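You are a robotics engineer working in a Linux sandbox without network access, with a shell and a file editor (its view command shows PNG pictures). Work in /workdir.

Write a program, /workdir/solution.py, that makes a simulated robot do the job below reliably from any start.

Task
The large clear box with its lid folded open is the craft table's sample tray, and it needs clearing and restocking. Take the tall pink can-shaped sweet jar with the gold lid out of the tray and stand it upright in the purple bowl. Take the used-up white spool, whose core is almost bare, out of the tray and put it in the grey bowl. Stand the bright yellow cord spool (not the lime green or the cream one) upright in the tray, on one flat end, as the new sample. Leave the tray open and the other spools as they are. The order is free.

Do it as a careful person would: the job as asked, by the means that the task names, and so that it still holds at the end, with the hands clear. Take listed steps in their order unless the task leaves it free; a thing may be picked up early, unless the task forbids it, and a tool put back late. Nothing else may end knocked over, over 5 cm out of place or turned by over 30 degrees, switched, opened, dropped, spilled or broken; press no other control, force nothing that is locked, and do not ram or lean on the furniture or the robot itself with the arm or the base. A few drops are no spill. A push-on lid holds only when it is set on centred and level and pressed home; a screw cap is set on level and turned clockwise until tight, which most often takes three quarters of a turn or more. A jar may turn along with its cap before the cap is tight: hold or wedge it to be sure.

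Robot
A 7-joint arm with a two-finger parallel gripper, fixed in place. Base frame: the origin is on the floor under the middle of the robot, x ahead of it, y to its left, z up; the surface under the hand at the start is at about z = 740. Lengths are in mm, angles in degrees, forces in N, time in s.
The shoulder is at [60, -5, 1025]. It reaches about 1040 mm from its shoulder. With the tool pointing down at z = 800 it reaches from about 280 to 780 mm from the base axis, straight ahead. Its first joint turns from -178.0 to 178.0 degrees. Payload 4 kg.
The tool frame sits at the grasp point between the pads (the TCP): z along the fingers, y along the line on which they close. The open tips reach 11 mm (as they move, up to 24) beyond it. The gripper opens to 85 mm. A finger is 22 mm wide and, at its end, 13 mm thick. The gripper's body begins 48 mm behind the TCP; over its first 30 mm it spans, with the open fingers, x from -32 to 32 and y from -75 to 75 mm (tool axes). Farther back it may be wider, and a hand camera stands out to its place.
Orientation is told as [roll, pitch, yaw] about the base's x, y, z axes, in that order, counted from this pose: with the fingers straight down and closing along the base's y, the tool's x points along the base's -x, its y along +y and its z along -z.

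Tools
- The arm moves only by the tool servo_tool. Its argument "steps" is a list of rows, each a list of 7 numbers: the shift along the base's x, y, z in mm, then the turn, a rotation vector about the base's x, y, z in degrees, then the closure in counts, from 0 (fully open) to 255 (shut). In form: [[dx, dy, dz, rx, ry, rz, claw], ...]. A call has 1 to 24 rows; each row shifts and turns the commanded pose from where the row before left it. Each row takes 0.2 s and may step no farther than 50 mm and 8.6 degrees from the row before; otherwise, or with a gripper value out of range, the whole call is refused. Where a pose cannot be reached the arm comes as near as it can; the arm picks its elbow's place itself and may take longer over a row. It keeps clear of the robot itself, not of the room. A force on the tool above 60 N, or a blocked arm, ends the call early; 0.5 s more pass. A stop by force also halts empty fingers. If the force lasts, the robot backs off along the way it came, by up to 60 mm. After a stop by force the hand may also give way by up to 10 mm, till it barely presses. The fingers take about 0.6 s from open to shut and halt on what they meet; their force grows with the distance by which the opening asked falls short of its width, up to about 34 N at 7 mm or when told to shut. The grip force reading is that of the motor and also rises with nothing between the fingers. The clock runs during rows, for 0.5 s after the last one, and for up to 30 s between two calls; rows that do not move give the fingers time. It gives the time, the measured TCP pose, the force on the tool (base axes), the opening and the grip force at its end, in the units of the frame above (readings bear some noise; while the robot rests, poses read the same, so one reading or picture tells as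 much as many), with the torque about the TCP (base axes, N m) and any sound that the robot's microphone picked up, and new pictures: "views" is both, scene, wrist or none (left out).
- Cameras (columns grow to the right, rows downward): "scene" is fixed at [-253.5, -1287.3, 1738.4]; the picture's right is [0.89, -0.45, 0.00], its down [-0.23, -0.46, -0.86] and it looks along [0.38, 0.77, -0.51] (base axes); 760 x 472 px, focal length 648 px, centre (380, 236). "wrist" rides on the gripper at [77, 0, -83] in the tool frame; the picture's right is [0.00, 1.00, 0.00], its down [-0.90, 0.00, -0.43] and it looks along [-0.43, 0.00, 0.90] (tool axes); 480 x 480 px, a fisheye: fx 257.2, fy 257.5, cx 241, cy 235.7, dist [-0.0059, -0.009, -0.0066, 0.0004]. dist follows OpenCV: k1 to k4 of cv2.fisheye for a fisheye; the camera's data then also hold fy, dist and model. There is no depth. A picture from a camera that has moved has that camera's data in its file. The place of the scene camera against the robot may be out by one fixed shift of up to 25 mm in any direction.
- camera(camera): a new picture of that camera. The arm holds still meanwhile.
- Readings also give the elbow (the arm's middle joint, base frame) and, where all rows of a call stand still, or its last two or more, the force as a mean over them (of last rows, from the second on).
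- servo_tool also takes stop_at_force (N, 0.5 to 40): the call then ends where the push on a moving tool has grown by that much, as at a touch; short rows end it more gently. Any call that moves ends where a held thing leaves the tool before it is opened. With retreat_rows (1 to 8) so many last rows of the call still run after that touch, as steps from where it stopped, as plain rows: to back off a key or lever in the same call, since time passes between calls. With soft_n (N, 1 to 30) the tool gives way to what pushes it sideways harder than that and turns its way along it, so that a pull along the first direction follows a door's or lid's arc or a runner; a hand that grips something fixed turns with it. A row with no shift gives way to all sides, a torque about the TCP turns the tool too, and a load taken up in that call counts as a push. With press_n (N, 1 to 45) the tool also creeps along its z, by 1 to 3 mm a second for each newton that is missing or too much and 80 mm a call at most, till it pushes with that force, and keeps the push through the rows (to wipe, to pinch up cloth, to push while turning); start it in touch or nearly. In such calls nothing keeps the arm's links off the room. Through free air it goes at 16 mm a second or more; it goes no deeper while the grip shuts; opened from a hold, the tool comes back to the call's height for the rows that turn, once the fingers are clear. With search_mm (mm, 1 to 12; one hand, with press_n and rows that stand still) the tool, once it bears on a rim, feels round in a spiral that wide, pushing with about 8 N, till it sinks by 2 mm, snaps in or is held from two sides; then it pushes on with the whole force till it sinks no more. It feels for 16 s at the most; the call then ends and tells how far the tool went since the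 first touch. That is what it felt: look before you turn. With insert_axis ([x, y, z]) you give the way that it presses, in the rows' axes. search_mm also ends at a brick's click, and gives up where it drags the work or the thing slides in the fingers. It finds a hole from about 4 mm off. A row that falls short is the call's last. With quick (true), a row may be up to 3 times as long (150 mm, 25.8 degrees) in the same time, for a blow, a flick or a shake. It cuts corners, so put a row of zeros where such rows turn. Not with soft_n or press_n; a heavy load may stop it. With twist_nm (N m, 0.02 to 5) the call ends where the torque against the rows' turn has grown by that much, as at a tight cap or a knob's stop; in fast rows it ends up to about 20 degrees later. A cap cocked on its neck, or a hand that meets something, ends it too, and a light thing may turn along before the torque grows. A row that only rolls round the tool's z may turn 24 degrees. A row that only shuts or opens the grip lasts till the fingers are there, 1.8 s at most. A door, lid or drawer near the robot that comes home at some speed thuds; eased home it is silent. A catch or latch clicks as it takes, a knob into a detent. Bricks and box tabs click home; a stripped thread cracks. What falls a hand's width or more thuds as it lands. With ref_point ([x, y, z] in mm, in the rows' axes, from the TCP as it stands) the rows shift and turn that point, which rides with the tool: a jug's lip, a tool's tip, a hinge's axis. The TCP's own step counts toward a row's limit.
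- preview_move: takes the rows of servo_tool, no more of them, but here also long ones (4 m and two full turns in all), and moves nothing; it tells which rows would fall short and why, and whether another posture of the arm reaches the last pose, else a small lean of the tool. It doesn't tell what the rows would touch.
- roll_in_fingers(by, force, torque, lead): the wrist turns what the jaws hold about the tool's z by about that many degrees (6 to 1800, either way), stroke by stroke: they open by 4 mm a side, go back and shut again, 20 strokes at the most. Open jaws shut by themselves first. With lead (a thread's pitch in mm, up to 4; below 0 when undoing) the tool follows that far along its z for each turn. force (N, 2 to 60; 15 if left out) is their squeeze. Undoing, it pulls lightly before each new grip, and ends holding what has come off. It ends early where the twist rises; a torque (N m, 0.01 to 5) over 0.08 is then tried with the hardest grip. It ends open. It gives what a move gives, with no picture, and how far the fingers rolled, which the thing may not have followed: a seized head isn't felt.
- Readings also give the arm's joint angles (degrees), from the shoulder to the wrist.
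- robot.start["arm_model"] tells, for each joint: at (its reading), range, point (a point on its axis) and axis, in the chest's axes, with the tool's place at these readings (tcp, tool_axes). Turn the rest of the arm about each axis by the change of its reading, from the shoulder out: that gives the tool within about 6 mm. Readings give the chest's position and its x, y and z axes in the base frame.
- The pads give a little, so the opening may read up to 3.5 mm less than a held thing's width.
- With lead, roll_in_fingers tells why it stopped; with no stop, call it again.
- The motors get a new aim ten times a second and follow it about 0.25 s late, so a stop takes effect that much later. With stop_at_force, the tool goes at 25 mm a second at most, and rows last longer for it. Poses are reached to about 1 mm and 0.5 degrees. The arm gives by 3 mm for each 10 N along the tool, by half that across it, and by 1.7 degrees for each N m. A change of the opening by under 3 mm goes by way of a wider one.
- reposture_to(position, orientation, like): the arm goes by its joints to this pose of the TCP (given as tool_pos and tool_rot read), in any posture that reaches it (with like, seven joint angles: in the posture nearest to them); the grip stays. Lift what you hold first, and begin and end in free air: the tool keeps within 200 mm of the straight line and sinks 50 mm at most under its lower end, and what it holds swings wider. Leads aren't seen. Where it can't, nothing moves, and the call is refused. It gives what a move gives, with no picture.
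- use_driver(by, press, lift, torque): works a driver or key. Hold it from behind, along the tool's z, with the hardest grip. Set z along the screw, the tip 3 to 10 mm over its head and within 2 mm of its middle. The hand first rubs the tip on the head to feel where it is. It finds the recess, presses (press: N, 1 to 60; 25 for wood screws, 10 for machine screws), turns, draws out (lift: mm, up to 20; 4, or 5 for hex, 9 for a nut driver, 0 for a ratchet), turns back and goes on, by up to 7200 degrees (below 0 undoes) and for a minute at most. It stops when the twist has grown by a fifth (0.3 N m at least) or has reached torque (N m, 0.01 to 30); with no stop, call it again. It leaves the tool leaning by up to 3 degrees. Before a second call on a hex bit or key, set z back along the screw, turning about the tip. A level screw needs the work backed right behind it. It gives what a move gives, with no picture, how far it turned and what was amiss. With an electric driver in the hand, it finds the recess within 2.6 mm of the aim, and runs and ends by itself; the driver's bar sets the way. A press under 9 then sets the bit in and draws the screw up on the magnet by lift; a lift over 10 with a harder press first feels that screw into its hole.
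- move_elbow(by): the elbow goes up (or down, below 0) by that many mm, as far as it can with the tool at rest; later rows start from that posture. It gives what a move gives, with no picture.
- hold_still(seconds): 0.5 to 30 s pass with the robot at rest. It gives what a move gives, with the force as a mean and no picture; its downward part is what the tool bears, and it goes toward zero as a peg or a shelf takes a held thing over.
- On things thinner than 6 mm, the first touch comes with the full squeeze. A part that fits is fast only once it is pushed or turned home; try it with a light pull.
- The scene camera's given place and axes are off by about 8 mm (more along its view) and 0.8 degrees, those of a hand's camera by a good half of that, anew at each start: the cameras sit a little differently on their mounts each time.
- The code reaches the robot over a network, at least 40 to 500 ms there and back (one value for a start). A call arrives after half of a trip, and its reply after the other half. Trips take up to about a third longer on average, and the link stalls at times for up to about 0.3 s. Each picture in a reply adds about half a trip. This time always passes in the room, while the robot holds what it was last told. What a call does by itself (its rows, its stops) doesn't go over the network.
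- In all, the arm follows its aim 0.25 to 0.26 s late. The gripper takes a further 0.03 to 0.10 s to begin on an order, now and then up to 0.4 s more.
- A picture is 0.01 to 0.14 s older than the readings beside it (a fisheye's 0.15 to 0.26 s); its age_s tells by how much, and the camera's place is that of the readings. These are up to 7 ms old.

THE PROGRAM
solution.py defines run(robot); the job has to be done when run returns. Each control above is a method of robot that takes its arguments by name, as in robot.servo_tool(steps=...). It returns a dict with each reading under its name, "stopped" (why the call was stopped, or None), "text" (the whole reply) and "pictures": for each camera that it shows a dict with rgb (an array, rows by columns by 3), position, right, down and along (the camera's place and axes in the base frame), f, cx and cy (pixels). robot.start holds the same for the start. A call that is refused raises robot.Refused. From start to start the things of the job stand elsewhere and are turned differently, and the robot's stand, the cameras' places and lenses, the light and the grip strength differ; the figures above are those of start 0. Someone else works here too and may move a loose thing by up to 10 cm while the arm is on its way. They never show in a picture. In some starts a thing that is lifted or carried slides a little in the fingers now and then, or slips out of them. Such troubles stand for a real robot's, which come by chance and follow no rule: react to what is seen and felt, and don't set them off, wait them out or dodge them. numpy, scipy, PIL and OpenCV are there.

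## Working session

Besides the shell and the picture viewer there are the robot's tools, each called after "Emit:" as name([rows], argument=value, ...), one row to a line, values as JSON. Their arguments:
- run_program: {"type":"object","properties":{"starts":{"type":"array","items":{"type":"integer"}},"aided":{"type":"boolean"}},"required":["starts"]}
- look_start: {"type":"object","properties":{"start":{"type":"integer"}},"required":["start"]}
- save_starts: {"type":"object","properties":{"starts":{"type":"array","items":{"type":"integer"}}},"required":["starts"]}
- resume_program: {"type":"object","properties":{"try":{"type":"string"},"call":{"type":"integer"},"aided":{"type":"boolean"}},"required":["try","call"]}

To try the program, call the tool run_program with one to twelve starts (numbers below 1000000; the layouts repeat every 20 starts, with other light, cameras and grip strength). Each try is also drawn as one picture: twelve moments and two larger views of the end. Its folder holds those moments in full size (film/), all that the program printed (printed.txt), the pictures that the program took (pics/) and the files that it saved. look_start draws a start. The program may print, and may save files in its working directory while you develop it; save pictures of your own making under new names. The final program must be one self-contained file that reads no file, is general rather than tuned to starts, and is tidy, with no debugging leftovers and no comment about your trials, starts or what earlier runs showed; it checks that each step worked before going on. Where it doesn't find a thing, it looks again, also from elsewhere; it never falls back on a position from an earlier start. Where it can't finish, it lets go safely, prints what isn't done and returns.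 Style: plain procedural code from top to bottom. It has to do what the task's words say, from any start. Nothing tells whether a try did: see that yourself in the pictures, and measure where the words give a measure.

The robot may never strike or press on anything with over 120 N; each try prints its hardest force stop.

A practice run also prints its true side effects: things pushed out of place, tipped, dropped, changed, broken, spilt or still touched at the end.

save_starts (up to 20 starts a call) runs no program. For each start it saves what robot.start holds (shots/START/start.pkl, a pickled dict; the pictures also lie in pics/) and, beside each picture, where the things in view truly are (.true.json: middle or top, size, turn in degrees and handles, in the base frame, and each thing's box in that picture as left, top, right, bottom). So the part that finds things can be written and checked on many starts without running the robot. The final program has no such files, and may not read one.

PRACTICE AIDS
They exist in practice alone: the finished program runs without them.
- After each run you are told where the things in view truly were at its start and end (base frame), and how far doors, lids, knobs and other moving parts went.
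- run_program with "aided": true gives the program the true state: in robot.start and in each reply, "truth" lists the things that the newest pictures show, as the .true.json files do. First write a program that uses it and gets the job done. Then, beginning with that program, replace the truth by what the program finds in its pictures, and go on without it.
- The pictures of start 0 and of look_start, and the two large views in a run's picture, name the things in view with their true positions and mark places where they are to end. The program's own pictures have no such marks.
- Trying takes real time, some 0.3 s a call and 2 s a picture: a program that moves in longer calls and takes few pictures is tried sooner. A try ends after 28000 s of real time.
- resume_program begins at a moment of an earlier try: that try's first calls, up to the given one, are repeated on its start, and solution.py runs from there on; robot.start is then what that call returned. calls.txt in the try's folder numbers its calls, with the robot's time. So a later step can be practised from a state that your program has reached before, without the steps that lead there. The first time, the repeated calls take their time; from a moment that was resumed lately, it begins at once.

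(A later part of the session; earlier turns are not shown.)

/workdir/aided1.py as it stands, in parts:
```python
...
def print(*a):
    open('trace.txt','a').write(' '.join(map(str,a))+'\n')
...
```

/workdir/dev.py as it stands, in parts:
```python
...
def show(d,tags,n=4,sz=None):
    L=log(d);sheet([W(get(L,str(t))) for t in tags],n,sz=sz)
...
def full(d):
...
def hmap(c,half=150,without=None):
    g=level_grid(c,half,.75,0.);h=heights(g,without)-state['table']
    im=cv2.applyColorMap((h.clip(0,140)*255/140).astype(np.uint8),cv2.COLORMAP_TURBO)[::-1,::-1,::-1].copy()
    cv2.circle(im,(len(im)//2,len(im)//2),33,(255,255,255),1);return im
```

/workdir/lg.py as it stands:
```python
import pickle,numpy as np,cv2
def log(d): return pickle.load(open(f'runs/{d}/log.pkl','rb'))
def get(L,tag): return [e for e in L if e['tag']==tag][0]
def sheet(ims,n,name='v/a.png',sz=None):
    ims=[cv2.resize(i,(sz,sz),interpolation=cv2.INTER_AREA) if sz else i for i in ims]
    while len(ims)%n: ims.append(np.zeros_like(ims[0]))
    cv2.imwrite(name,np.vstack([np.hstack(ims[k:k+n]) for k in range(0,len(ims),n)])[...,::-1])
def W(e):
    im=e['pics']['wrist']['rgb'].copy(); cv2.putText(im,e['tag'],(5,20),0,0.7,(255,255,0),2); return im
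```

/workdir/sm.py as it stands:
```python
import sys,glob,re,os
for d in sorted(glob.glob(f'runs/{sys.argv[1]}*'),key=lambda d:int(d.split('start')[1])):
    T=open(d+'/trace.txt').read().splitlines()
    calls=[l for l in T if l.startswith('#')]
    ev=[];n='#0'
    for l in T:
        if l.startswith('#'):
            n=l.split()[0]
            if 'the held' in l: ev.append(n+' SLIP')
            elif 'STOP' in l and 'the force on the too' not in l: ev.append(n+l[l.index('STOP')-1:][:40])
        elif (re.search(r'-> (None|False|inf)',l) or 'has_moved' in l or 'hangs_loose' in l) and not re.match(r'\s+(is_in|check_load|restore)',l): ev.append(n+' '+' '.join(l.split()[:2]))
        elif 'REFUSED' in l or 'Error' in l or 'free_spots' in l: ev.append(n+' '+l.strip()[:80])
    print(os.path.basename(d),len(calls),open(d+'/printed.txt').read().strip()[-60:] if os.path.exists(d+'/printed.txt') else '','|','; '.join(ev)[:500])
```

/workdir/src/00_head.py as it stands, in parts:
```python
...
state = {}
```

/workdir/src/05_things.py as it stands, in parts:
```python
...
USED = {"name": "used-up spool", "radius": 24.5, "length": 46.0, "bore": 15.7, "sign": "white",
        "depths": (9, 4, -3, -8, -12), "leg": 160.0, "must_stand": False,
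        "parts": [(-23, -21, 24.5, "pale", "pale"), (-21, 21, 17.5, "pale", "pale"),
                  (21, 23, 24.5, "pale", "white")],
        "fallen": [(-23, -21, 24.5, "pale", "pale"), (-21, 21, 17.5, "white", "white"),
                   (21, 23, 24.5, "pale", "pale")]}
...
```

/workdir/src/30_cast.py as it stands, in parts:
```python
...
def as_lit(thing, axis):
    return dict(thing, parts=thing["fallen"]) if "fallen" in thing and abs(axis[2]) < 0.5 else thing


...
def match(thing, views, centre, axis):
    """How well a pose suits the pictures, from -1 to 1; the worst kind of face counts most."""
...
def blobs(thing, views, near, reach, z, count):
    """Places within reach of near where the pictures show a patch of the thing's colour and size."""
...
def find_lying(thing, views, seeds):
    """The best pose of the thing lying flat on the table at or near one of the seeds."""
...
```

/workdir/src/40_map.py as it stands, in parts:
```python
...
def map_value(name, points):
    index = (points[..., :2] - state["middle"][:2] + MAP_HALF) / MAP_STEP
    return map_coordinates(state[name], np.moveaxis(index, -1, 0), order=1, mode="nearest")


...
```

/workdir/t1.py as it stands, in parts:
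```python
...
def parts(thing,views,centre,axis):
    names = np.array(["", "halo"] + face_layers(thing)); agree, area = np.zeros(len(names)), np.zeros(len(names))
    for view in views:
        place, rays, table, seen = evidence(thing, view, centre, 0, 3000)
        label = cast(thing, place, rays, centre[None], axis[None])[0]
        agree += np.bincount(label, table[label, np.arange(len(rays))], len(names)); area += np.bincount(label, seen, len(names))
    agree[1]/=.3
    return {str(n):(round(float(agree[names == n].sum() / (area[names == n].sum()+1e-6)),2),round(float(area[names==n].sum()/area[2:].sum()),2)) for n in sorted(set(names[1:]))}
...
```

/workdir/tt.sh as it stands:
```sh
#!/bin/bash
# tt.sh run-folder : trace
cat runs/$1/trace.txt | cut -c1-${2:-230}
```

```bash
cd /workdir && python3 sm.py 016; ./tt.sh 016_start11 130 | sed -n '/^#6/,/^#50/p'
```

```text
016_start3 63 Done: the tray is cleared and restocked. | 
016_start9 64 Done: the tray is cleared and restocked. | #23P has_moved used-up; #23P pick used-up
016_start11 127 Not done: the sweet jar is not in the purple bowl as asked. | #13P hangs_loose ->; #13P free_spots sweet -> ([421,217,743],[301,167,743],[431,437,743],[451,357,743]); #14 SLIP; #20P has_moved sweet; #20P pick sweet; #25 pick sweet; #30 pick sweet; #35 pick sweet; #40 pick sweet; #45 pick sweet; #50 pick sweet; #52P move_into sweet; #86P has_moved sweet; #86P pick sweet; #91 pick sweet; #96 pick sweet; #101 pick sweet; #106 pick sweet; #111 pick sweet; #116 pick sweet; #121 pick sweet; #123P move_into sweet
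016_start14 56 Done: the tray is cleared and restocked. | 
016_start15 57 Done: the tray is cleared and restocked. | 
016_start16 56 Done: the tray is cleared and restocked. | #27P find grey
016_start17 55 Done: the tray is cleared and restocked. | #26P find grey
016_start18 59 Done: the tray is cleared and restocked. | #27P find grey
016_start19 116 ot done: the used-up spool is not in the grey bowl as asked. | #11P SLIP; #36P SLIP; #45P SLIP; #48P find used-up; #50P find used-up; #58P find used-up; #68P find used-up; #68P move_into used-up; #90P find used-up; #94P find used-up; #104P find used-up; #114P find used-up; #114P move_into used-up
#6P  274,172,938 0,0,-160 g85   
#7P  336,5,938 0,0,-160 g85   
  find sweet -> {[320,92,808] UP 0.80}  
  find tray -> {0.00 1.80 [321,60,761]}  
  find used-up -> {[322,17,770] UP 0.87}  
  is_in sweet purple -> False  
  plan_grasp sweet purple -> {([320,92,837],rpy[0, 0, -162]) UP}  
#8P  319,93,906 0,0,-162 g85   
#9P  320,93,837 0,0,-162 g85   
#10  320,92,837 0,0,-162 g69   
  pick sweet purple -> {[0,0,28] [0.01,-0.0,-1.0]}  
  plan_set_down  -> {([297,319,841],rpy[0, 0, -162]) 135.59}  
#11P  319,92,897 0,0,-162 g69    |jar 320,92,867 t0
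  check_load  -> None {[0,0,28] [0.01,-0.0,-1.0]} 
  plan_set_down  -> {([297,319,841],rpy[0, 0, -162]) 136.57}  
#12P  315,138,897 0,0,-162 g69    |jar 316,139,867 t0
  plan_set_down  -> {([297,319,841],rpy[0, 0, -162]) 136.93}  
#13P  311,186,903 0,0,-162 g59    |jar 300,252,805 t51 |kit 293,356,765 t0
  hangs_loose  -> True  
  free_spots sweet -> ([421,217,743],[301,167,743],[431,437,743],[451,357,743])  
  plan_set_down  -> {([311,187,837],rpy[0, 0, -162]) 130.46}  
#14  311,186,903 0,0,-162 g0 STOP row 1: the held thing left th   |jar 295,291,774 t90 |kit 285,392,799 t74
#15  329,148,972 0,0,-154 g0   
#16P  351,104,937 0,0,-144 g85   
#17P  244,248,938 0,0,-144 g85   
  find sweet -> {[294,291,772] [-0.14,0.99,0.03] 0.85}  
#18P  214,335,936 0,0,-129 g85   
#19P  356,222,938 0,0,-129 g85   
  find sweet -> {[294,290,773] [-0.14,0.99,0.04] 0.85}  [5s]
  find purple -> {[287,384,768] UP 0.65}  
  plan_grasp sweet purple -> {([294,290,781],rpy[0, -20, -82]) [-0.14,0.99,0.04]}  
  is_in sweet purple -> False  
  plan_grasp sweet purple -> {([294,290,781],rpy[0, -20, -82]) [-0.14,0.99,0.04]}  
#20P  295,290,847 0,-20,-82 g85   
  has_moved sweet -> True  
  pick sweet purple -> None  
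#21P  215,335,938 0,0,-129 g85   
#22P  352,222,938 0,0,-129 g85   
  find sweet -> {[294,289,772] [-0.14,0.99,0.03] 0.85}  
  find purple -> {[287,383,768] UP 0.66}  
  plan_grasp sweet purple -> {([294,289,780],rpy[0, -20, -82]) [-0.14,0.99,0.03]}  
  is_in sweet purple -> False  
  plan_grasp sweet purple -> {([294,289,780],rpy[0, -20, -82]) [-0.14,0.99,0.03]}  
#23P  294,289,845 0,-20,-82 g85   
#24P  294,290,814 0,-20,-82 g85 STOP row 8: the force on the tool    |kit 285,390,799 t74
#25  294,290,846 0,-20,-82 g85   
  pick sweet purple -> None  
#26P  214,333,938 0,-1,-129 g85   
#27P  355,220,937 0,-1,-129 g85   
  find sweet -> {[294,289,773] [-0.14,0.99,0.02] 0.84}  
  find purple -> {[287,382,768] UP 0.66}  
  plan_grasp sweet purple -> {([294,289,781],rpy[0, -20, -82]) [-0.14,0.99,0.02]}  
  is_in sweet purple -> False  
  plan_grasp sweet purple -> {([294,289,781],rpy[0, -20, -82]) [-0.14,0.99,0.02]}  
#28P  294,288,844 0,-21,-82 g85   
#29P  294,288,815 0,-20,-82 g85 STOP row 8: the force on the tool   
#30  294,288,846 0,-20,-82 g85   
  pick sweet purple -> None  
#31P  356,220,940 0,0,-129 g85   
#32P  213,334,940 0,0,-129 g85   
  find sweet -> {[295,289,778] [-0.15,0.99,0.0] 0.85}  
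  find purple -> {[288,380,768] UP 0.65}  
  is_in sweet purple -> False  
  plan_grasp sweet purple -> {([293,302,778],rpy[0, 0, -81]) [-0.15,0.99,0.0]}  
#33P  294,301,847 0,0,-82 g85   
#34P  294,304,785 0,0,-82 g85 STOP row 14: the force on the tool   |kit 285,388,799 t74
#35  294,304,846 0,0,-82 g85   
  pick sweet purple -> None  
#36P  216,335,938 0,0,-129 g85   
#37P  354,222,936 0,0,-129 g85   
  find sweet -> {[295,290,778] [-0.15,0.99,0.0] 0.85}  [5s]
  find purple -> {[288,379,768] UP 0.65}  
  is_in sweet purple -> False  
  plan_grasp sweet purple -> {([295,290,786],rpy[0, -20, -82]) [-0.15,0.99,0.0]}  
#38P  295,291,849 0,-20,-82 g85   
#39P  295,291,812 0,-20,-82 g85 STOP row 9: the force on the tool   
#40  296,288,849 0,-20,-82 g85   
  pick sweet purple -> None  
#41P  216,333,938 0,0,-129 g85   
#42P  356,221,938 0,0,-129 g85   
  find sweet -> {[294,290,773] [-0.14,0.99,0.06] 0.85}  [4s]
  find purple -> {[288,378,768] UP 0.65}  
  is_in sweet purple -> False  
  plan_grasp sweet purple -> {([294,290,773],rpy[0, -5, -82]) [-0.14,0.99,0.06]}  
#43P  293,289,846 0,-5,-82 g85   
#44P  294,290,795 0,-5,-82 g85 STOP row 12: the force on the tool   |kit 286,386,799 t74
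#45  295,289,845 0,-5,-82 g85   
  pick sweet purple -> None  
#46P  214,334,936 0,0,-129 g85   
#47P  355,220,937 0,0,-129 g85   
  find sweet -> {[294,290,773] [-0.14,0.99,0.05] 0.85}  
  find purple -> {[288,377,768] UP 0.64}  
  is_in sweet purple -> False  
  plan_grasp sweet purple -> {([294,290,773],rpy[0, -5, -82]) [-0.14,0.99,0.05]}  
#48P  294,288,843 0,-5,-82 g85   
#49P  294,290,795 0,-5,-82 g85 STOP row 11: the force on the tool  
#50  294,289,844 0,-5,-82 g85   
#60P  397,-252,842 0,0,-90 g48    |used-up 397,-253,826 t0
  find grey -> {[437,-404,773] UP 0.94}  
  plan_set_down  -> {([437,-405,784],rpy[0, 0, -90]) 139.33}  
#61P  436,-404,869 0,0,-90 g48    |used-up 436,-405,853 t0
  find grey -> {[438,-402,773] UP 0.97}  
  plan_set_down  -> {([438,-402,784],rpy[0, 0, -90]) 139.71}  
#62  436,-403,783 0,0,-90 g48 STOP row 19: the force on the tool   |used-up 436,-403,767 t0
#63  437,-403,783 0,0,-90 g64   
#64  381,-406,859 0,7,-156 g64   
#65P  322,-410,936 0,14,133 g85   
#66P  453,-287,936 0,14,133 g85   
  find used-up -> {[436,-403,769] UP 0.90}  
  find grey -> {[436,-402,773] UP 0.93}  
  is_in used-up grey -> True  
  move_into used-up grey -> True  [16s]
#67P  738,44,936 0,36,-168 g85   
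#68P  703,221,937 0,36,-168 g85   
  find yellow -> {[881,164,810] UP 0.86}  
  is_in yellow tray -> False  
  plan_grasp yellow tray -> {([881,164,818],rpy[0, 30, 180]) UP}  
#69P  881,164,875 0,30,-180 g65   
#70P  881,165,817 0,30,-180 g65   
#71  882,165,818 0,30,-180 g49   
  pick yellow tray -> {[-4,0,6] [0.5,0.0,-0.86]}  
  plan_set_down  -> {([321,59,775],rpy[0, 30, 120]) 129.63}  
#72P  882,166,843 0,30,-180 g49    |cord 882,166,833 t0
  plan_set_down  -> {([321,59,775],rpy[0, 30, 120]) 129.58}  
#73P  742,140,824 0,30,165 g49    |cord 743,140,815 t0
  plan_set_down  -> {([321,59,775],rpy[0, 30, 115]) 129.67}  
#74P  601,112,816 0,30,148 g49    |cord 602,112,807 t0
  plan_set_down  -> {([321,59,775],rpy[0, 30, 118]) 130.99}  
#75P  462,88,860 0,30,133 g49    |cord 462,88,851 t1
  find tray -> {0.00 1.38 [321,60,761]}  
  plan_set_down  -> {([321,60,775],rpy[0, 30, 123]) 129.06}  
#76P  322,61,834 0,30,123 g49    |cord 322,61,825 t1
  find tray -> {0.00 2.35 [319,60,761]}  
  plan_set_down  -> {([320,60,775],rpy[0, 30, 123]) 126.89}  
#77  320,60,774 0,30,123 g49 STOP row 15: the force on the tool   |cord 319,60,765 t0
#78  320,60,774 0,30,123 g65   
#79  319,61,845 0,30,123 g65   
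#80  319,62,1004 0,30,123 g65   
#81 repos 325,-31,1002 0,0,-167 g65   
#82P  324,-31,939 0,0,-167 g85   
#83P  284,144,939 0,0,-167 g85   
  find yellow -> {[319,61,766] UP 0.86}  
  find tray -> {0.00 1.99 [321,60,761]}  
  is_in yellow tray -> True  
  move_into yellow tray -> True  [20s]
#84P  355,221,938 0,0,-129 g85   
#85P  212,335,939 0,0,-129 g85   
  find sweet -> {[294,290,773] [-0.14,0.99,0.03] 0.84}  
  find purple -> {[288,376,768] UP 0.63}  
  is_in sweet purple -> False  
  plan_grasp sweet purple -> {([294,290,781],rpy[0, -15, -82]) [-0.14,0.99,0.03]}  
#86P  294,290,847 0,-15,-82 g85   
  has_moved sweet -> True  
  pick sweet purple -> None  
#87P  215,334,939 0,0,-129 g85   
#88P  356,222,939 0,0,-129 g85   
  find sweet -> {[296,289,778] [-0.14,0.99,0.0] 0.84}  
  find purple -> {[288,375,768] UP 0.64}  
  is_in sweet purple -> False  
  plan_grasp sweet purple -> {([296,289,786],rpy[0, -20, -82]) [-0.14,0.99,0.0]}  
#89P  297,290,850 0,-20,-82 g85   
#90P  297,291,810 0,-20,-82 g85 STOP row 10: the force on the tool   |kit 286,384,799 t74
#91  297,289,849 0,-20,-82 g85   
  pick sweet purple -> None  
#92P  356,219,938 0,-1,-129 g85   
#93P  216,332,938 0,-1,-129 g85   
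  find sweet -> {[294,290,773] [-0.14,0.99,0.04] 0.85}  
  find purple -> {[288,376,768] UP 0.63}  
  is_in sweet purple -> False  
  plan_grasp sweet purple -> {([294,290,773],rpy[0, -5, -82]) [-0.14,0.99,0.04]}  
#94P  294,288,843 0,-6,-82 g85   
#95P  294,289,794 0,-5,-82 g85 STOP row 12: the force on the tool  
#96  292,287,846 0,-5,-82 g85   
  pick sweet purple -> None  
#97P  354,220,939 0,-1,-129 g85   
#98P  213,333,937 0,-1,-129 g85   
  find sweet -> {[294,290,773] [-0.14,0.99,0.04] 0.85}  
  find purple -> {[288,374,768] UP 0.63}  
  is_in sweet purple -> False  
  plan_grasp sweet purple -> {([294,290,773],rpy[0, -5, -82]) [-0.14,0.99,0.04]}  
#99P  294,289,844 0,-6,-82 g85   
#100P  294,290,793 0,-6,-82 g85 STOP row 12: the force on the tool   |kit 287,382,799 t74
#101  294,289,845 0,-6,-82 g85   
  pick sweet purple -> None  
#102P  356,221,937 0,0,-129 g85   
#103P  215,335,938 0,0,-129 g85   
  find sweet -> {[294,290,773] [-0.14,0.99,0.06] 0.85}  
  find purple -> {[289,372,768] UP 0.62}  
  is_in sweet purple -> False  
  plan_grasp sweet purple -> {([294,290,781],rpy[0, -10, -82]) [-0.14,0.99,0.06]}  
#104P  294,292,846 0,-10,-82 g85   
#105P  295,291,795 0,-9,-82 g85 STOP row 12: the force on the tool  
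#106  294,291,845 0,-10,-82 g85   
  pick sweet purple -> None  
#107P  214,335,939 0,-1,-129 g85   
#108P  354,222,936 0,-1,-129 g85   
  find sweet -> {[296,290,778] [-0.15,0.99,0.0] 0.85}  [4s]
  find purple -> {[289,372,768] UP 0.62}  
  is_in sweet purple -> False  
  plan_grasp sweet purple -> {([296,290,786],rpy[0, -20, -82]) [-0.15,0.99,0.0]}  
#109P  297,290,848 0,-21,-81 g85   
#110P  296,291,808 0,-20,-81 g85 STOP row 10: the force on the tool  
#111  295,289,848 0,-20,-81 g85   
  pick sweet purple -> None  
#112P  216,334,939 0,-1,-129 g85   
#113P  355,220,937 0,0,-129 g85   
  find sweet -> {[294,290,773] [-0.13,0.99,0.05] 0.86}  
  find purple -> {[290,372,768] UP 0.62}  
  is_in sweet purple -> False  
  plan_grasp sweet purple -> {([294,290,781],rpy[0, -15, -83]) [-0.13,0.99,0.05]}  
#114P  294,288,846 0,-16,-83 g85   
#115P  294,290,802 0,-15,-83 g85 STOP row 11: the force on the tool  
#116  293,288,845 0,-15,-83 g85   
  pick sweet purple -> None  
#117P  354,220,937 0,-1,-129 g85   
#118P  213,335,936 0,-1,-129 g85   
  find sweet -> {[294,290,773] [-0.14,0.99,0.04] 0.85}  [4s]
  find purple -> {[290,372,768] UP 0.62}  
  is_in sweet purple -> False  
  plan_grasp sweet purple -> {([294,290,781],rpy[0, -10, -82]) [-0.14,0.99,0.04]}  
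#119P  293,290,845 0,-10,-82 g85   
#120P  294,291,796 0,-10,-82 g85 STOP row 12: the force on the tool   |kit 289,381,799 t74
#121  293,289,846 0,-10,-82 g85   
  pick sweet purple -> None  
#122P  215,334,939 0,0,-128 g85   
#123P  355,221,938 0,0,-128 g85   
  find sweet -> {[295,289,773] [-0.14,0.99,0.03] 0.84}  [4s]
  find purple -> {[290,372,768] UP 0.61}  
  is_in sweet purple -> False  
  move_into sweet purple -> False  [66s]
#124P  451,-290,939 0,14,133 g85   
#125P  321,-413,940 0,14,133 g85   
  find used-up -> {[436,-403,769] UP 0.92}  
  find grey -> {[436,-402,773] UP 0.93}  
  is_in used-up grey -> True  
  move_into used-up grey -> True  
#126  321,-414,964 0,14,133 g85   
```

```bash
cd /workdir && ./tt.sh 016_start19 130 | sed -n '/^#18/,/^#80/p'
```

```text
#18P  323,41,899 0,0,-168 g68    |jar 322,41,867 t0
  check_load  -> None {[-1,0,29] [-0.0,-0.0,-1.0]} 
  plan_set_down  -> {([394,302,841],rpy[0, 0, -168]) 136.50}  
#19P  335,87,906 0,0,-168 g68    |jar 334,87,869 t0
  check_load  -> None {[-2,0,33] [0.04,-0.0,-1.0]} 
  plan_set_down  -> {([395,303,845],rpy[0, 0, -168]) 137.07}  
#20P  346,131,902 0,0,-168 g68    |jar 345,131,865 t0
  plan_set_down  -> {([395,303,845],rpy[0, 0, -168]) 137.42}  
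#21P  358,176,908 0,0,-168 g68    |jar 357,176,871 t0
  find purple -> {[393,301,768] UP 0.98}  
  plan_set_down  -> {([395,301,845],rpy[0, 0, -168]) 138.00}  
#22P  372,221,918 0,0,-168 g68    |jar 371,221,881 t0
  find purple -> {[393,301,768] UP 0.97}  
  plan_set_down  -> {([395,302,845],rpy[0, 0, -168]) 137.99}  
#23P  384,265,918 0,0,-168 g68    |jar 383,264,881 t0
  find purple -> {[393,302,768] UP 0.96}  
  plan_set_down  -> {([395,302,845],rpy[0, 0, -168]) 137.71}  
#24P  394,302,918 0,0,-168 g68    |jar 393,302,881 t0
  find purple -> {[393,302,768] UP 0.97}  
  plan_set_down  -> {([395,302,845],rpy[0, 0, -168]) 138.04}  
#25  395,302,846 0,0,-168 g68 STOP row 17: the force on the tool   |jar 395,302,809 t0
#26  396,302,846 0,0,-168 g85   
#27  409,271,912 0,1,-158 g85   
#28P  434,217,938 0,3,-138 g85   
#29P  311,349,937 0,3,-138 g85   
  find sweet -> {[395,301,811] UP 0.80}  
  find purple -> {[393,301,768] UP 0.96}  
  is_in sweet purple -> True  
  move_into sweet purple -> True  [37s]
#30P  317,58,936 0,0,172 g85   
#31P  294,-120,937 0,0,173 g85   
  find used-up -> {[320,-33,767] UP 0.90}  
  find tray -> {0.00 1.77 [320,10,760]}  
  is_in used-up grey -> False  
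  plan_grasp used-up grey -> {([320,-33,781],rpy[0, 0, 90]) UP}  
#32P  319,-32,830 0,0,90 g65   
#33P  320,-31,781 0,0,90 g65   
#34  320,-31,781 0,0,90 g48   
  pick used-up grey -> {[1,0,14] [0.01,0.0,-1.0]}  
  plan_set_down  -> {([271,-415,783],rpy[0, 0, 90]) 135.48}  
#35P  318,-32,840 0,0,90 g48    |used-up 318,-34,824 t0
  plan_set_down  -> {([271,-415,783],rpy[0, 0, 90]) 136.10}  
#36P  300,-172,805 0,0,90 g0 STOP row 7: the held thing left th   |used-up 314,-125,763 t0
#37  321,-130,883 0,0,119 g0   
#38P  340,-91,938 0,0,144 g85   
#39P  235,-238,938 0,0,144 g85   
  find used-up -> {[314,-125,765] UP 0.85}  
  find tray -> {0.00 1.63 [320,10,760]}  
  plan_grasp used-up grey -> {([314,-125,779],rpy[0, 0, 156]) UP}  
  is_in used-up grey -> False  
  plan_grasp used-up grey -> {([314,-125,779],rpy[0, 0, 156]) UP}  
#40P  312,-125,828 0,0,156 g65   
#41P  313,-126,779 0,0,156 g65   
#42  313,-126,780 0,0,156 g49   
  pick used-up grey -> {[-1,0,14] [0.0,-0.0,-1.0]}  
  plan_set_down  -> {([271,-416,783],rpy[0, 0, 146]) 136.37}  
#43P  313,-125,805 0,0,156 g49    |used-up 313,-125,788 t0
  plan_set_down  -> {([271,-416,783],rpy[0, 0, 146]) 137.69}  
#44P  294,-261,841 0,0,151 g49    |used-up 294,-261,824 t0
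  find grey -> {[271,-417,773] UP 0.98}  
  plan_set_down  -> {([271,-418,783],rpy[0, 0, 131]) 139.34}  
#45P  275,-378,866 0,0,136 g0 STOP row 7: the held thing left th   |used-up 228,-262,765 t90
#46  304,-352,907 0,0,130 g0   
#47P  343,-313,938 0,2,120 g85   
#48P  188,-404,938 0,2,120 g85   
  find used-up -> None  [5s]
#49P  135,-432,1072 0,2,120 g85   
#50P  397,-283,1072 0,2,120 g85   
  find used-up -> None  [7s]
#51 repos 490,-189,1042 0,0,100 g85   
#52P  490,-190,1042 0,0,100 g85   
#53P  479,0,1082 0,8,180 g85   
#54P  570,60,1021 0,36,180 g85   
#55P  488,280,1040 0,0,-95 g85   
  find used-up -> {[265,-395,767] [0.18,0.98,0.0] 0.49}  [19s]
#56  347,-271,949 0,2,132 g85   
#57P  331,-332,938 0,2,117 g85   
#58P  172,-414,937 0,3,117 g85   
  find used-up -> None  
#59  173,-414,1002 0,3,117 g85   
#60  173,-414,1002 0,3,117 g85   
#61 repos 490,-190,1042 0,0,100 g85   
#62P  489,-190,1042 0,0,100 g85   
#63P  479,0,1083 0,8,180 g85   
#64P  568,60,1021 0,36,180 g85   
#65P  489,280,1041 0,0,-95 g85   
  find used-up -> {[264,-393,767] [0.2,0.98,0.0] 0.49}  [14s]
#66  347,-268,948 0,2,132 g85   
#67P  332,-328,937 0,2,117 g85   
#68P  173,-411,937 0,2,117 g85   
  find used-up -> None  
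  move_into used-up grey -> False  [76s]
#69  631,-72,938 0,30,175 g85   
#70P  734,6,937 0,36,-172 g85   
#71P  707,184,936 0,36,-172 g85   
  find yellow -> {[881,115,811] UP 0.90}  
  is_in yellow tray -> False  
  plan_grasp yellow tray -> {([881,115,819],rpy[0, 24, 180]) UP}  
#72P  882,116,878 0,24,180 g65   
#73P  882,116,820 0,24,180 g65   
#74  882,116,821 0,24,180 g49   
  pick yellow tray -> {[-5,0,8] [0.41,-0.0,-0.91]}  
  plan_set_down  -> {([319,11,777],rpy[0, 24, -20]) 132.42}  
#75P  882,116,847 0,24,180 g49    |cord 881,116,836 t0
  plan_set_down  -> {([319,11,777],rpy[0, 24, -20]) 132.33}  
#76P  746,149,830 0,24,-144 g48    |cord 744,148,817 t0
  plan_set_down  -> {([319,11,777],rpy[0, 24, -24]) 130.07}  
#77P  602,160,802 0,24,-108 g48    |cord 601,158,790 t0
  plan_set_down  -> {([319,11,777],rpy[0, 24, -28]) 129.61}  
#78P  453,135,845 0,24,-72 g48    |cord 454,133,833 t1
  plan_set_down  -> {([319,11,777],rpy[0, 24, -22]) 130.27}  
#79P  342,32,844 0,24,-30 g48    |cord 344,30,831 t0
  find tray -> {0.00 1.93 [321,9,760]}  
  plan_set_down  -> {([320,10,777],rpy[0, 24, -20]) 127.04}  
#80P  321,11,835 0,24,-20 g48    |cord 323,10,823 t1
```

```bash
cd /workdir && python3 -c "
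from dev import *
show('016_start19',[47,48,49,50,52,53],3,sz=480)"
```

```text
(no output)
```

View /workdir/v/a.png

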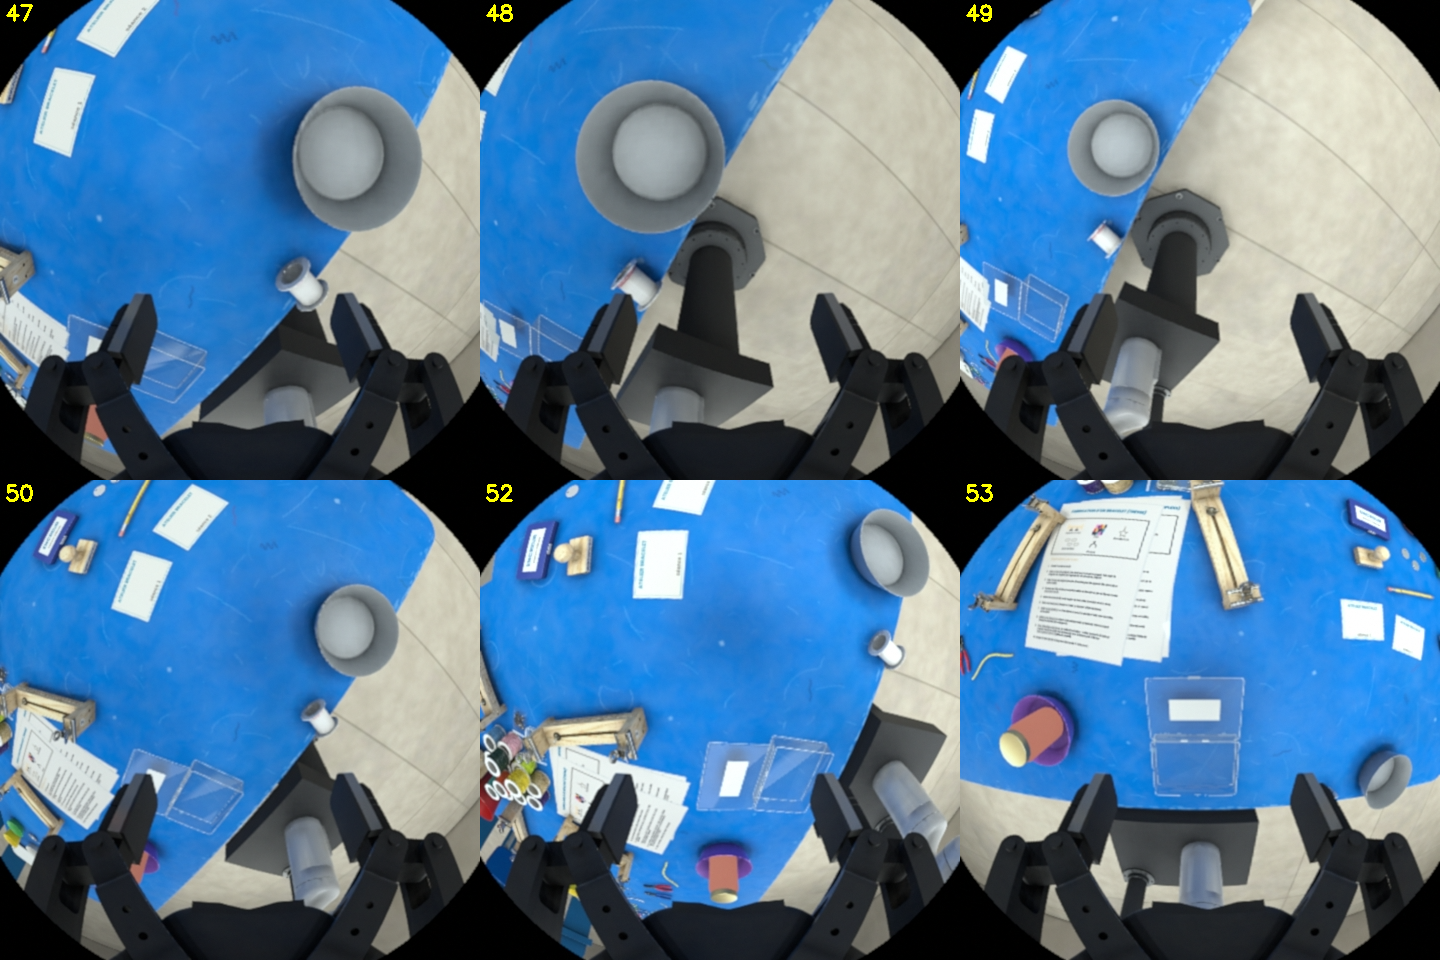

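```bash
cd /workdir && cat > t10.py <<'P'
from t1 import *
up=full('016_start19')
for tag in (48,50):
    V=up(tag); c=np.array([228,-262,765.]); near=np.array([275,-378,850.])
    print('clutter',map_value('clutter',c[None]),map_value('on_table',c[None]),state['table'])
    for z in (765,767,850): print(z,blobs(USED,V,near,400 if tag==50 else 170,z,5))
    p=find_lying(USED,V,[c]);print(p,parts(as_lit(USED,p['axis']),V,p['centre'],p['axis']))
V=up(48)
sheet([V[0]['rgb'],(np.dstack([V[0]['white']]*3)*255).astype(np.uint8),hmap(c,200)],3,sz=480)
P
python3 t10.py
```

```text
clutter [742.02] [1.] 742.018833416837
765 []
767 []
850 [[ 434. -438.  850.]]
{'centre': array([ 225.92, -259.62,  766.52]), 'axis': array([-0.93,  0.38,  0.  ]), 'match': np.float64(0.5155924936884551)} {'bore': (0.96, 0.13), 'halo': (0.63, 0.64), 'pale': (0.72, 0.36), 'white': (0.36, 0.51)}
clutter [742.02] [1.] 742.018833416837
765 []
767 [[426.  -8. 767.]]
850 [[ 669. -323.  850.]
 [ 558. -302.  850.]
 [ 471. -479.  850.]
 [ 504. -167.  850.]]
{'centre': array([ 227.35, -261.5 ,  766.52]), 'axis': array([-0.96,  0.3 ,  0.  ]), 'match': np.float64(0.5899271926277161)} {'bore': (1.0, 0.09), 'halo': (0.78, 0.85), 'pale': (0.64, 0.3), 'white': (0.46, 0.61)}
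```

View /workdir/v/a.png

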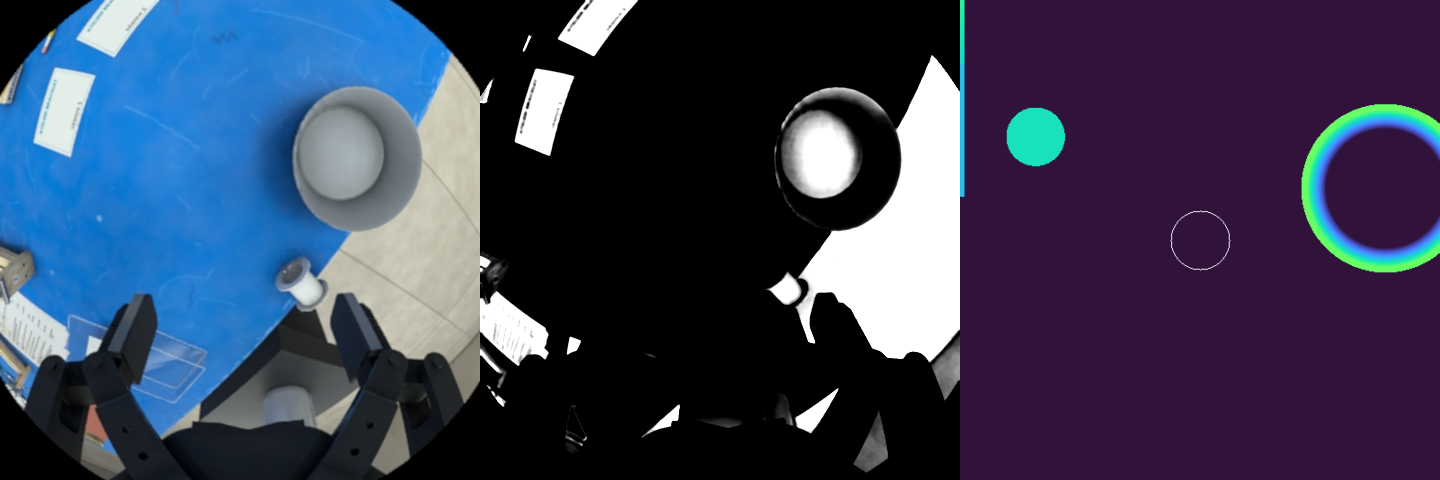

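```bash
cd /workdir && python3 -c "
from dev import *
show('016_start11',[12,13,18,19,23,24],3,sz=480)"; grep -n "" runs/016_start11/calls.txt | sed -n 10,18p | cut -c1-260
```

```text
10:10 76.8 s servo_tool
11:11 79.7 s servo_tool
12:12 83.2 s servo_tool
13:13 86.7 s servo_tool
14:14 89.2 s servo_tool
15:15 91.4 s servo_tool
16:16 94.2 s servo_tool
17:17 98.5 s servo_tool
18:18 104.9 s servo_tool
```

View /workdir/v/a.png

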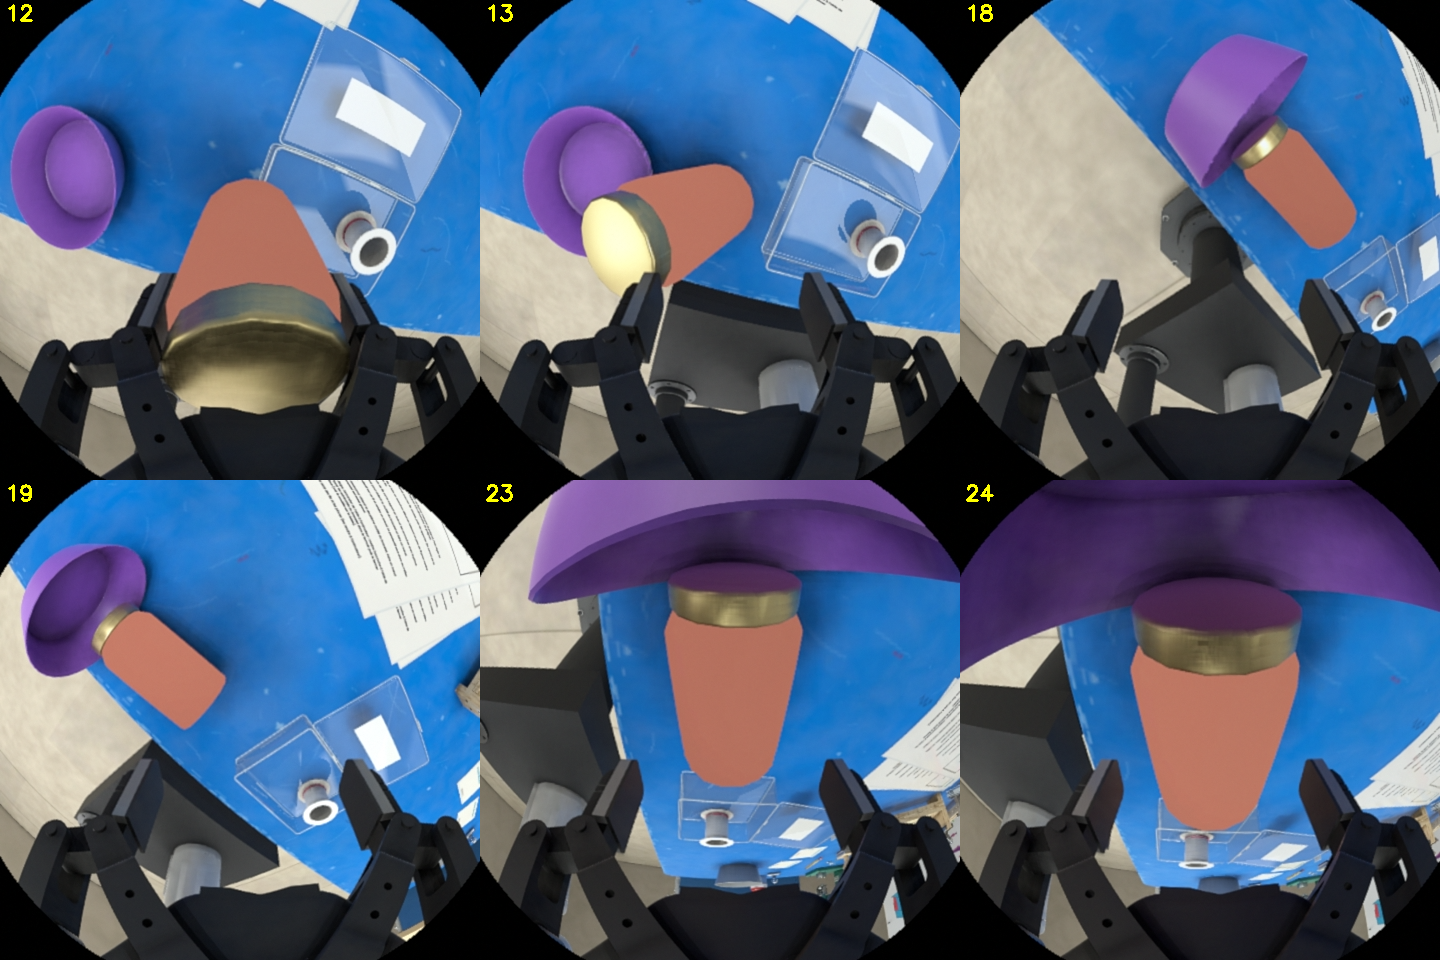

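```bash
cd /workdir && for d in runs/*; do [ -f $d/trace.txt ] || continue; grep -E "^#" $d/trace.txt | grep -B1 "the held" | grep -v "^--" | cut -c1-150 | sed "s|^|$(basename $d) |"; done | sed 's/STOP row/S/; s/: the held thing left th//' | head -70
```

```text
007_start10 #145  880,213,819 0,30,179 g49    |cord 882,213,808 t0
007_start10 #146  575,157,828 0,30,153 g0 S 17: the held thing left t   |cord 652,149,763 t0
007_start10 #154  652,148,772 0,0,144 g49   
007_start10 #155P  324,107,820 0,0,154 g0 S 18: the held thing left t   |cord 341,147,763 t0
007_start2 #20  319,92,834 0,0,-162 g70   
007_start2 #21P  334,175,888 0,0,-162 g0 S 9   |jar 297,79,792 t74 |used-up 349,6,770 t15 |card 316,60,758 t0
007_start3 #45  882,166,820 0,30,180 g49    |cord 883,167,808 t0
007_start3 #46  590,113,816 -1,30,148 g0 S 16: the held thing left t   |cord 694,125,763 t0
012_start8 #142P  321,58,799 0,24,-24 g49    |cord 320,59,789 t0
012_start8 #143P  319,65,832 0,-48,-80 g0 S 17: the held thing left t   |cord 341,38,765 t0 |card 319,54,758 t0
013_start11 #10  319,93,836 0,0,-162 g70   
013_start11 #11P  319,92,896 0,0,-162 g0 S 5   |jar 319,95,807 t0
013_start11 #50P  594,110,872 0,30,-96 g49    |cord 595,110,863 t0
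013_start11 #51P  453,83,862 0,30,-55 g0 S 8   |cord 533,85,765 t90
013_start12 #10  321,93,837 0,0,-162 g69   
013_start12 #11P  321,93,896 0,0,-162 g0 S 5  
013_start12 #17  322,91,839 0,0,-162 g69    |jar 320,91,807 t0
013_start12 #18P  321,92,899 0,0,-162 g0 S 5   |jar 319,98,807 t0 |used-up 319,12,765 t0
016_start11 #13P  311,186,903 0,0,-162 g59    |jar 300,252,805 t51 |kit 293,356,765 t0
016_start11 #14  311,186,903 0,0,-162 g0 S 1   |jar 295,291,774 t90 |kit 285,392,799 t74
016_start19 #10  319,43,838 0,0,-168 g69   
016_start19 #11P  319,42,898 0,0,-168 g0 S 5  
016_start19 #35P  318,-32,840 0,0,90 g48    |used-up 318,-34,824 t0
016_start19 #36P  300,-172,805 0,0,90 g0 S 7   |used-up 314,-125,763 t0
016_start19 #44P  294,-261,841 0,0,151 g49    |used-up 294,-261,824 t0
016_start19 #45P  275,-378,866 0,0,136 g0 S 7   |used-up 228,-262,765 t90
```

```bash
cd /workdir && for d in runs/01[0-9]* runs/00[789]*; do [ -f $d/trace.txt ] || continue; python3 - $d <<'P'
import sys,re
T=open(sys.argv[1]+'/trace.txt').read().splitlines()
last={};out=[]
for l in T:
    m=re.match(r'#(\d+)P? +(?:\w+ )?(-?\d+),(-?\d+),(-?\d+) \S+ g(\d+)',l)
    if not m: continue
    g=int(m[5])
    if g in (0,85,65) : last={}
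    for n,x,y,z,t in re.findall(r'\|(jar|used-up|cord) (-?\d+),(-?\d+),(-?\d+) t(\d+)',l):
        if abs(int(x)-int(m[2]))<40 and abs(int(y)-int(m[3]))<40 and 20<g<72 and g!=65 and 'STOP' not in l:
            off=int(m[4])-int(z)
            if n in last and off-last[n]>3: out.append(f'#{m[1]} {n} {last[n]}->{off} t{t} g{g}')
            last[n]=off
if out: print(sys.argv[1],'; '.join(out))
P
done
```

```text
runs/010_start6 #104 jar 10->17 t78 g69; #105 jar 17->22 t65 g69
runs/012_start8 #41 used-up 14->21 t90 g66
runs/013_start10 #15 jar 33->39 t0 g69
runs/013_start3 #12 jar 33->38 t0 g69
runs/015_start13 #32 used-up 12->19 t90 g64; #153 cord 5->20 t90 g64; #155 cord 20->98 t90 g64
runs/016_start17 #12 jar 30->34 t0 g69
runs/016_start19 #19 jar 32->37 t0 g68
runs/016_start3 #20 jar 30->35 t0 g69; #47 cord 11->41 t1 g49
runs/007_start10 #11 jar 31->81 t0 g59
runs/007_start2 #45 jar 13->29 t2 g68
runs/008_start2 #12 jar 31->36 t0 g69
runs/008_start3 #20 jar 29->33 t0 g69
runs/009_start0 #152 jar 3->11 t78 g69; #153 jar 11->16 t69 g69; #154 jar 16->21 t60 g69; #155 jar 21->26 t51 g69; #156 jar 26->30 t43 g69
```

```bash
cd /workdir && ./tt.sh 016_start3 130 | sed -n '/^#43/,/^#56/p' | grep -v plan_set; ./tt.sh 007_start10 130 | sed -n '/^#9/,/^#14/p' | head -12;  ./tt.sh 016_start19 130 | sed -n '/^#10 /,/^#13/p'| head -5; python3 - <<'P'
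from dev import *
for d,t in (('016_start19',11),('016_start11',13),('016_start3',47),('013_start12',11)):
    r=get(log(d),str(t))['r'];print(r['text'][:420].replace('\n',' | '));print()
P
```

```text
#43P  884,164,821 0,30,-180 g65   
#44  884,164,820 0,30,-180 g49   
  pick yellow tray -> {[-8,0,9] [0.5,0.0,-0.87]}  
#45P  884,164,847 0,30,-180 g49    |cord 882,164,835 t0
#46P  734,196,834 0,30,165 g49    |cord 732,197,823 t0
#47P  580,203,804 0,30,149 g49    |cord 585,200,763 t1
#48P  436,172,852 0,30,134 g49    |cord 440,168,811 t1
  find tray -> {0.00 1.81 [321,60,760]}  
#49P  325,58,840 0,30,114 g49    |cord 327,53,799 t1
  find tray -> {0.00 2.05 [320,60,760]}  
#50  324,58,805 0,30,114 g49 STOP row 9: the force on the tool    |cord 327,53,765 t0
#51  324,57,805 0,30,114 g66   
#52  324,57,875 0,30,114 g66   
#53  324,56,1001 0,30,114 g66   
#54 repos 329,-31,1002 0,0,-167 g66   
#55P  328,-31,938 0,0,-167 g85   
#56P  289,144,939 0,0,-167 g85   
#9P  320,141,838 0,0,-150 g85   
  has_moved sweet -> 0.66  
#10  320,141,838 0,0,-150 g69    |jar 321,141,807 t0
  pick sweet -> {[1,0,29] [0.0,0.0,-1.0]}  
  plan_set_down  -> {([387,332,841],rpy[0, 0, -150])}  
#11P  386,332,902 0,0,-150 g59    |jar 386,332,821 t0 |kit 424,427,765 t0 |used-up 337,263,765 t0 |card 358,303,758 t0
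  check_load  -> None {[1,0,29] [0.0,0.0,-1.0]} 
  find_goal purple -> {[425,425,768] UP 0.89}  
  plan_set_down  -> {([424,425,841],rpy[0, 0, -150])}  
#12P  424,425,901 0,0,-150 g59    |jar 423,424,821 t1 |kit 467,517,765 t0 |used-up 369,359,765 t0 |card 393,398,758 t0
  check_load  -> None {[1,0,29] [0.0,0.0,-1.0]} 
  find_goal purple -> {[467,516,768] UP 0.90}  
#10  319,43,838 0,0,-168 g69   
  pick sweet purple -> {[0,0,29] [-0.0,-0.0,-1.0]}  
  plan_set_down  -> {([393,302,840],rpy[0, 0, -168]) 135.42}  
#11P  319,42,898 0,0,-168 g0 STOP row 5: the held thing left th  
#12  306,83,965 0,0,-169 g0   
time: 71.4 | tool_pos: [319.4, 42.2, 897.8] | tool_rot: [0.1, 0.0, -168.1] | wrist_force: [0.0, 0.0, -0.2] | mean force: [-0.14, 0.33, 0.41] | ft_torque: [0.0, -0.02, 0.0] | finger_gap: 0.1 | finger_force: 18.2 | joint angles: [0.3, 7.8, -9.7, 130.7, 2.1, 41.7, 0.3] | elbow: [119.2, -3.4, 1439.7] | joints allow a turn about the tool's z of: [180.0, -270.0] | chest position: [-0.1, 0.1, 1024.8] | chest axes: [[1.0, 0.0, 0.0], [0.0, 1.0, 0.0]

time: 86.7 | tool_pos: [310.8, 186.5, 903.1] | tool_rot: [-0.3, 0.3, -162.2] | wrist_force: [0.4, -0.5, 0.3] | ft_torque: [0.01, 0.01, 0.01] | finger_gap: 58.8 | finger_force: 0.0 | joint angles: [22.1, 13.2, -16.8, 122.6, 5.3, 44.4, -24.4] | elbow: [149.0, 30.7, 1433.4] | joints allow a turn about the tool's z of: [160.0, -280.0] | chest position: [-0.1, -0.1, 1024.9] | chest axes: [[1.0, 0.0, 0.0], [0.0, 1.0, 0.0], [0.0, 0.0, 1.0]]

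time: 205.1 | tool_pos: [580.3, 202.8, 803.7] | tool_rot: [0.4, 30.0, 148.9] | wrist_force: [-0.2, -0.5, 2.4] | ft_torque: [0.02, 0.0, 0.0] | finger_gap: 49.2 | finger_force: 23.6 | joint angles: [62.9, 51.3, 43.8, 100.2, -12.2, 25.5, -56.3] | elbow: [217.0, 292.8, 1283.7] | joints allow a turn about the tool's z of: [160.0, -300.0] | chest position: [-0.2, -0.1, 1024.7] | chest axes: [[1.0, 0.0, 0.0], [0.0, 1.0, 0.0], [0.0, 0.0, 1.0]]

time: 73.0 | tool_pos: [320.6, 93.1, 895.7] | tool_rot: [0.2, 0.3, -162.1] | wrist_force: [-1.2, -0.1, 0.5] | mean force: [0.11, 0.4, 1.39] | ft_torque: [-0.03, -0.02, -0.01] | finger_gap: 0.0 | finger_force: 35.0 | joint angles: [8.6, 9.7, -12.5, 128.9, 3.4, 41.5, -5.5] | elbow: [127.7, 6.9, 1439.3] | joints allow a turn about the tool's z of: [180.0, -270.0] | chest position: [-0.0, -0.1, 1024.7] | chest axes: [[1.0, 0.0, 0.0], [0.0, 1.0,
```

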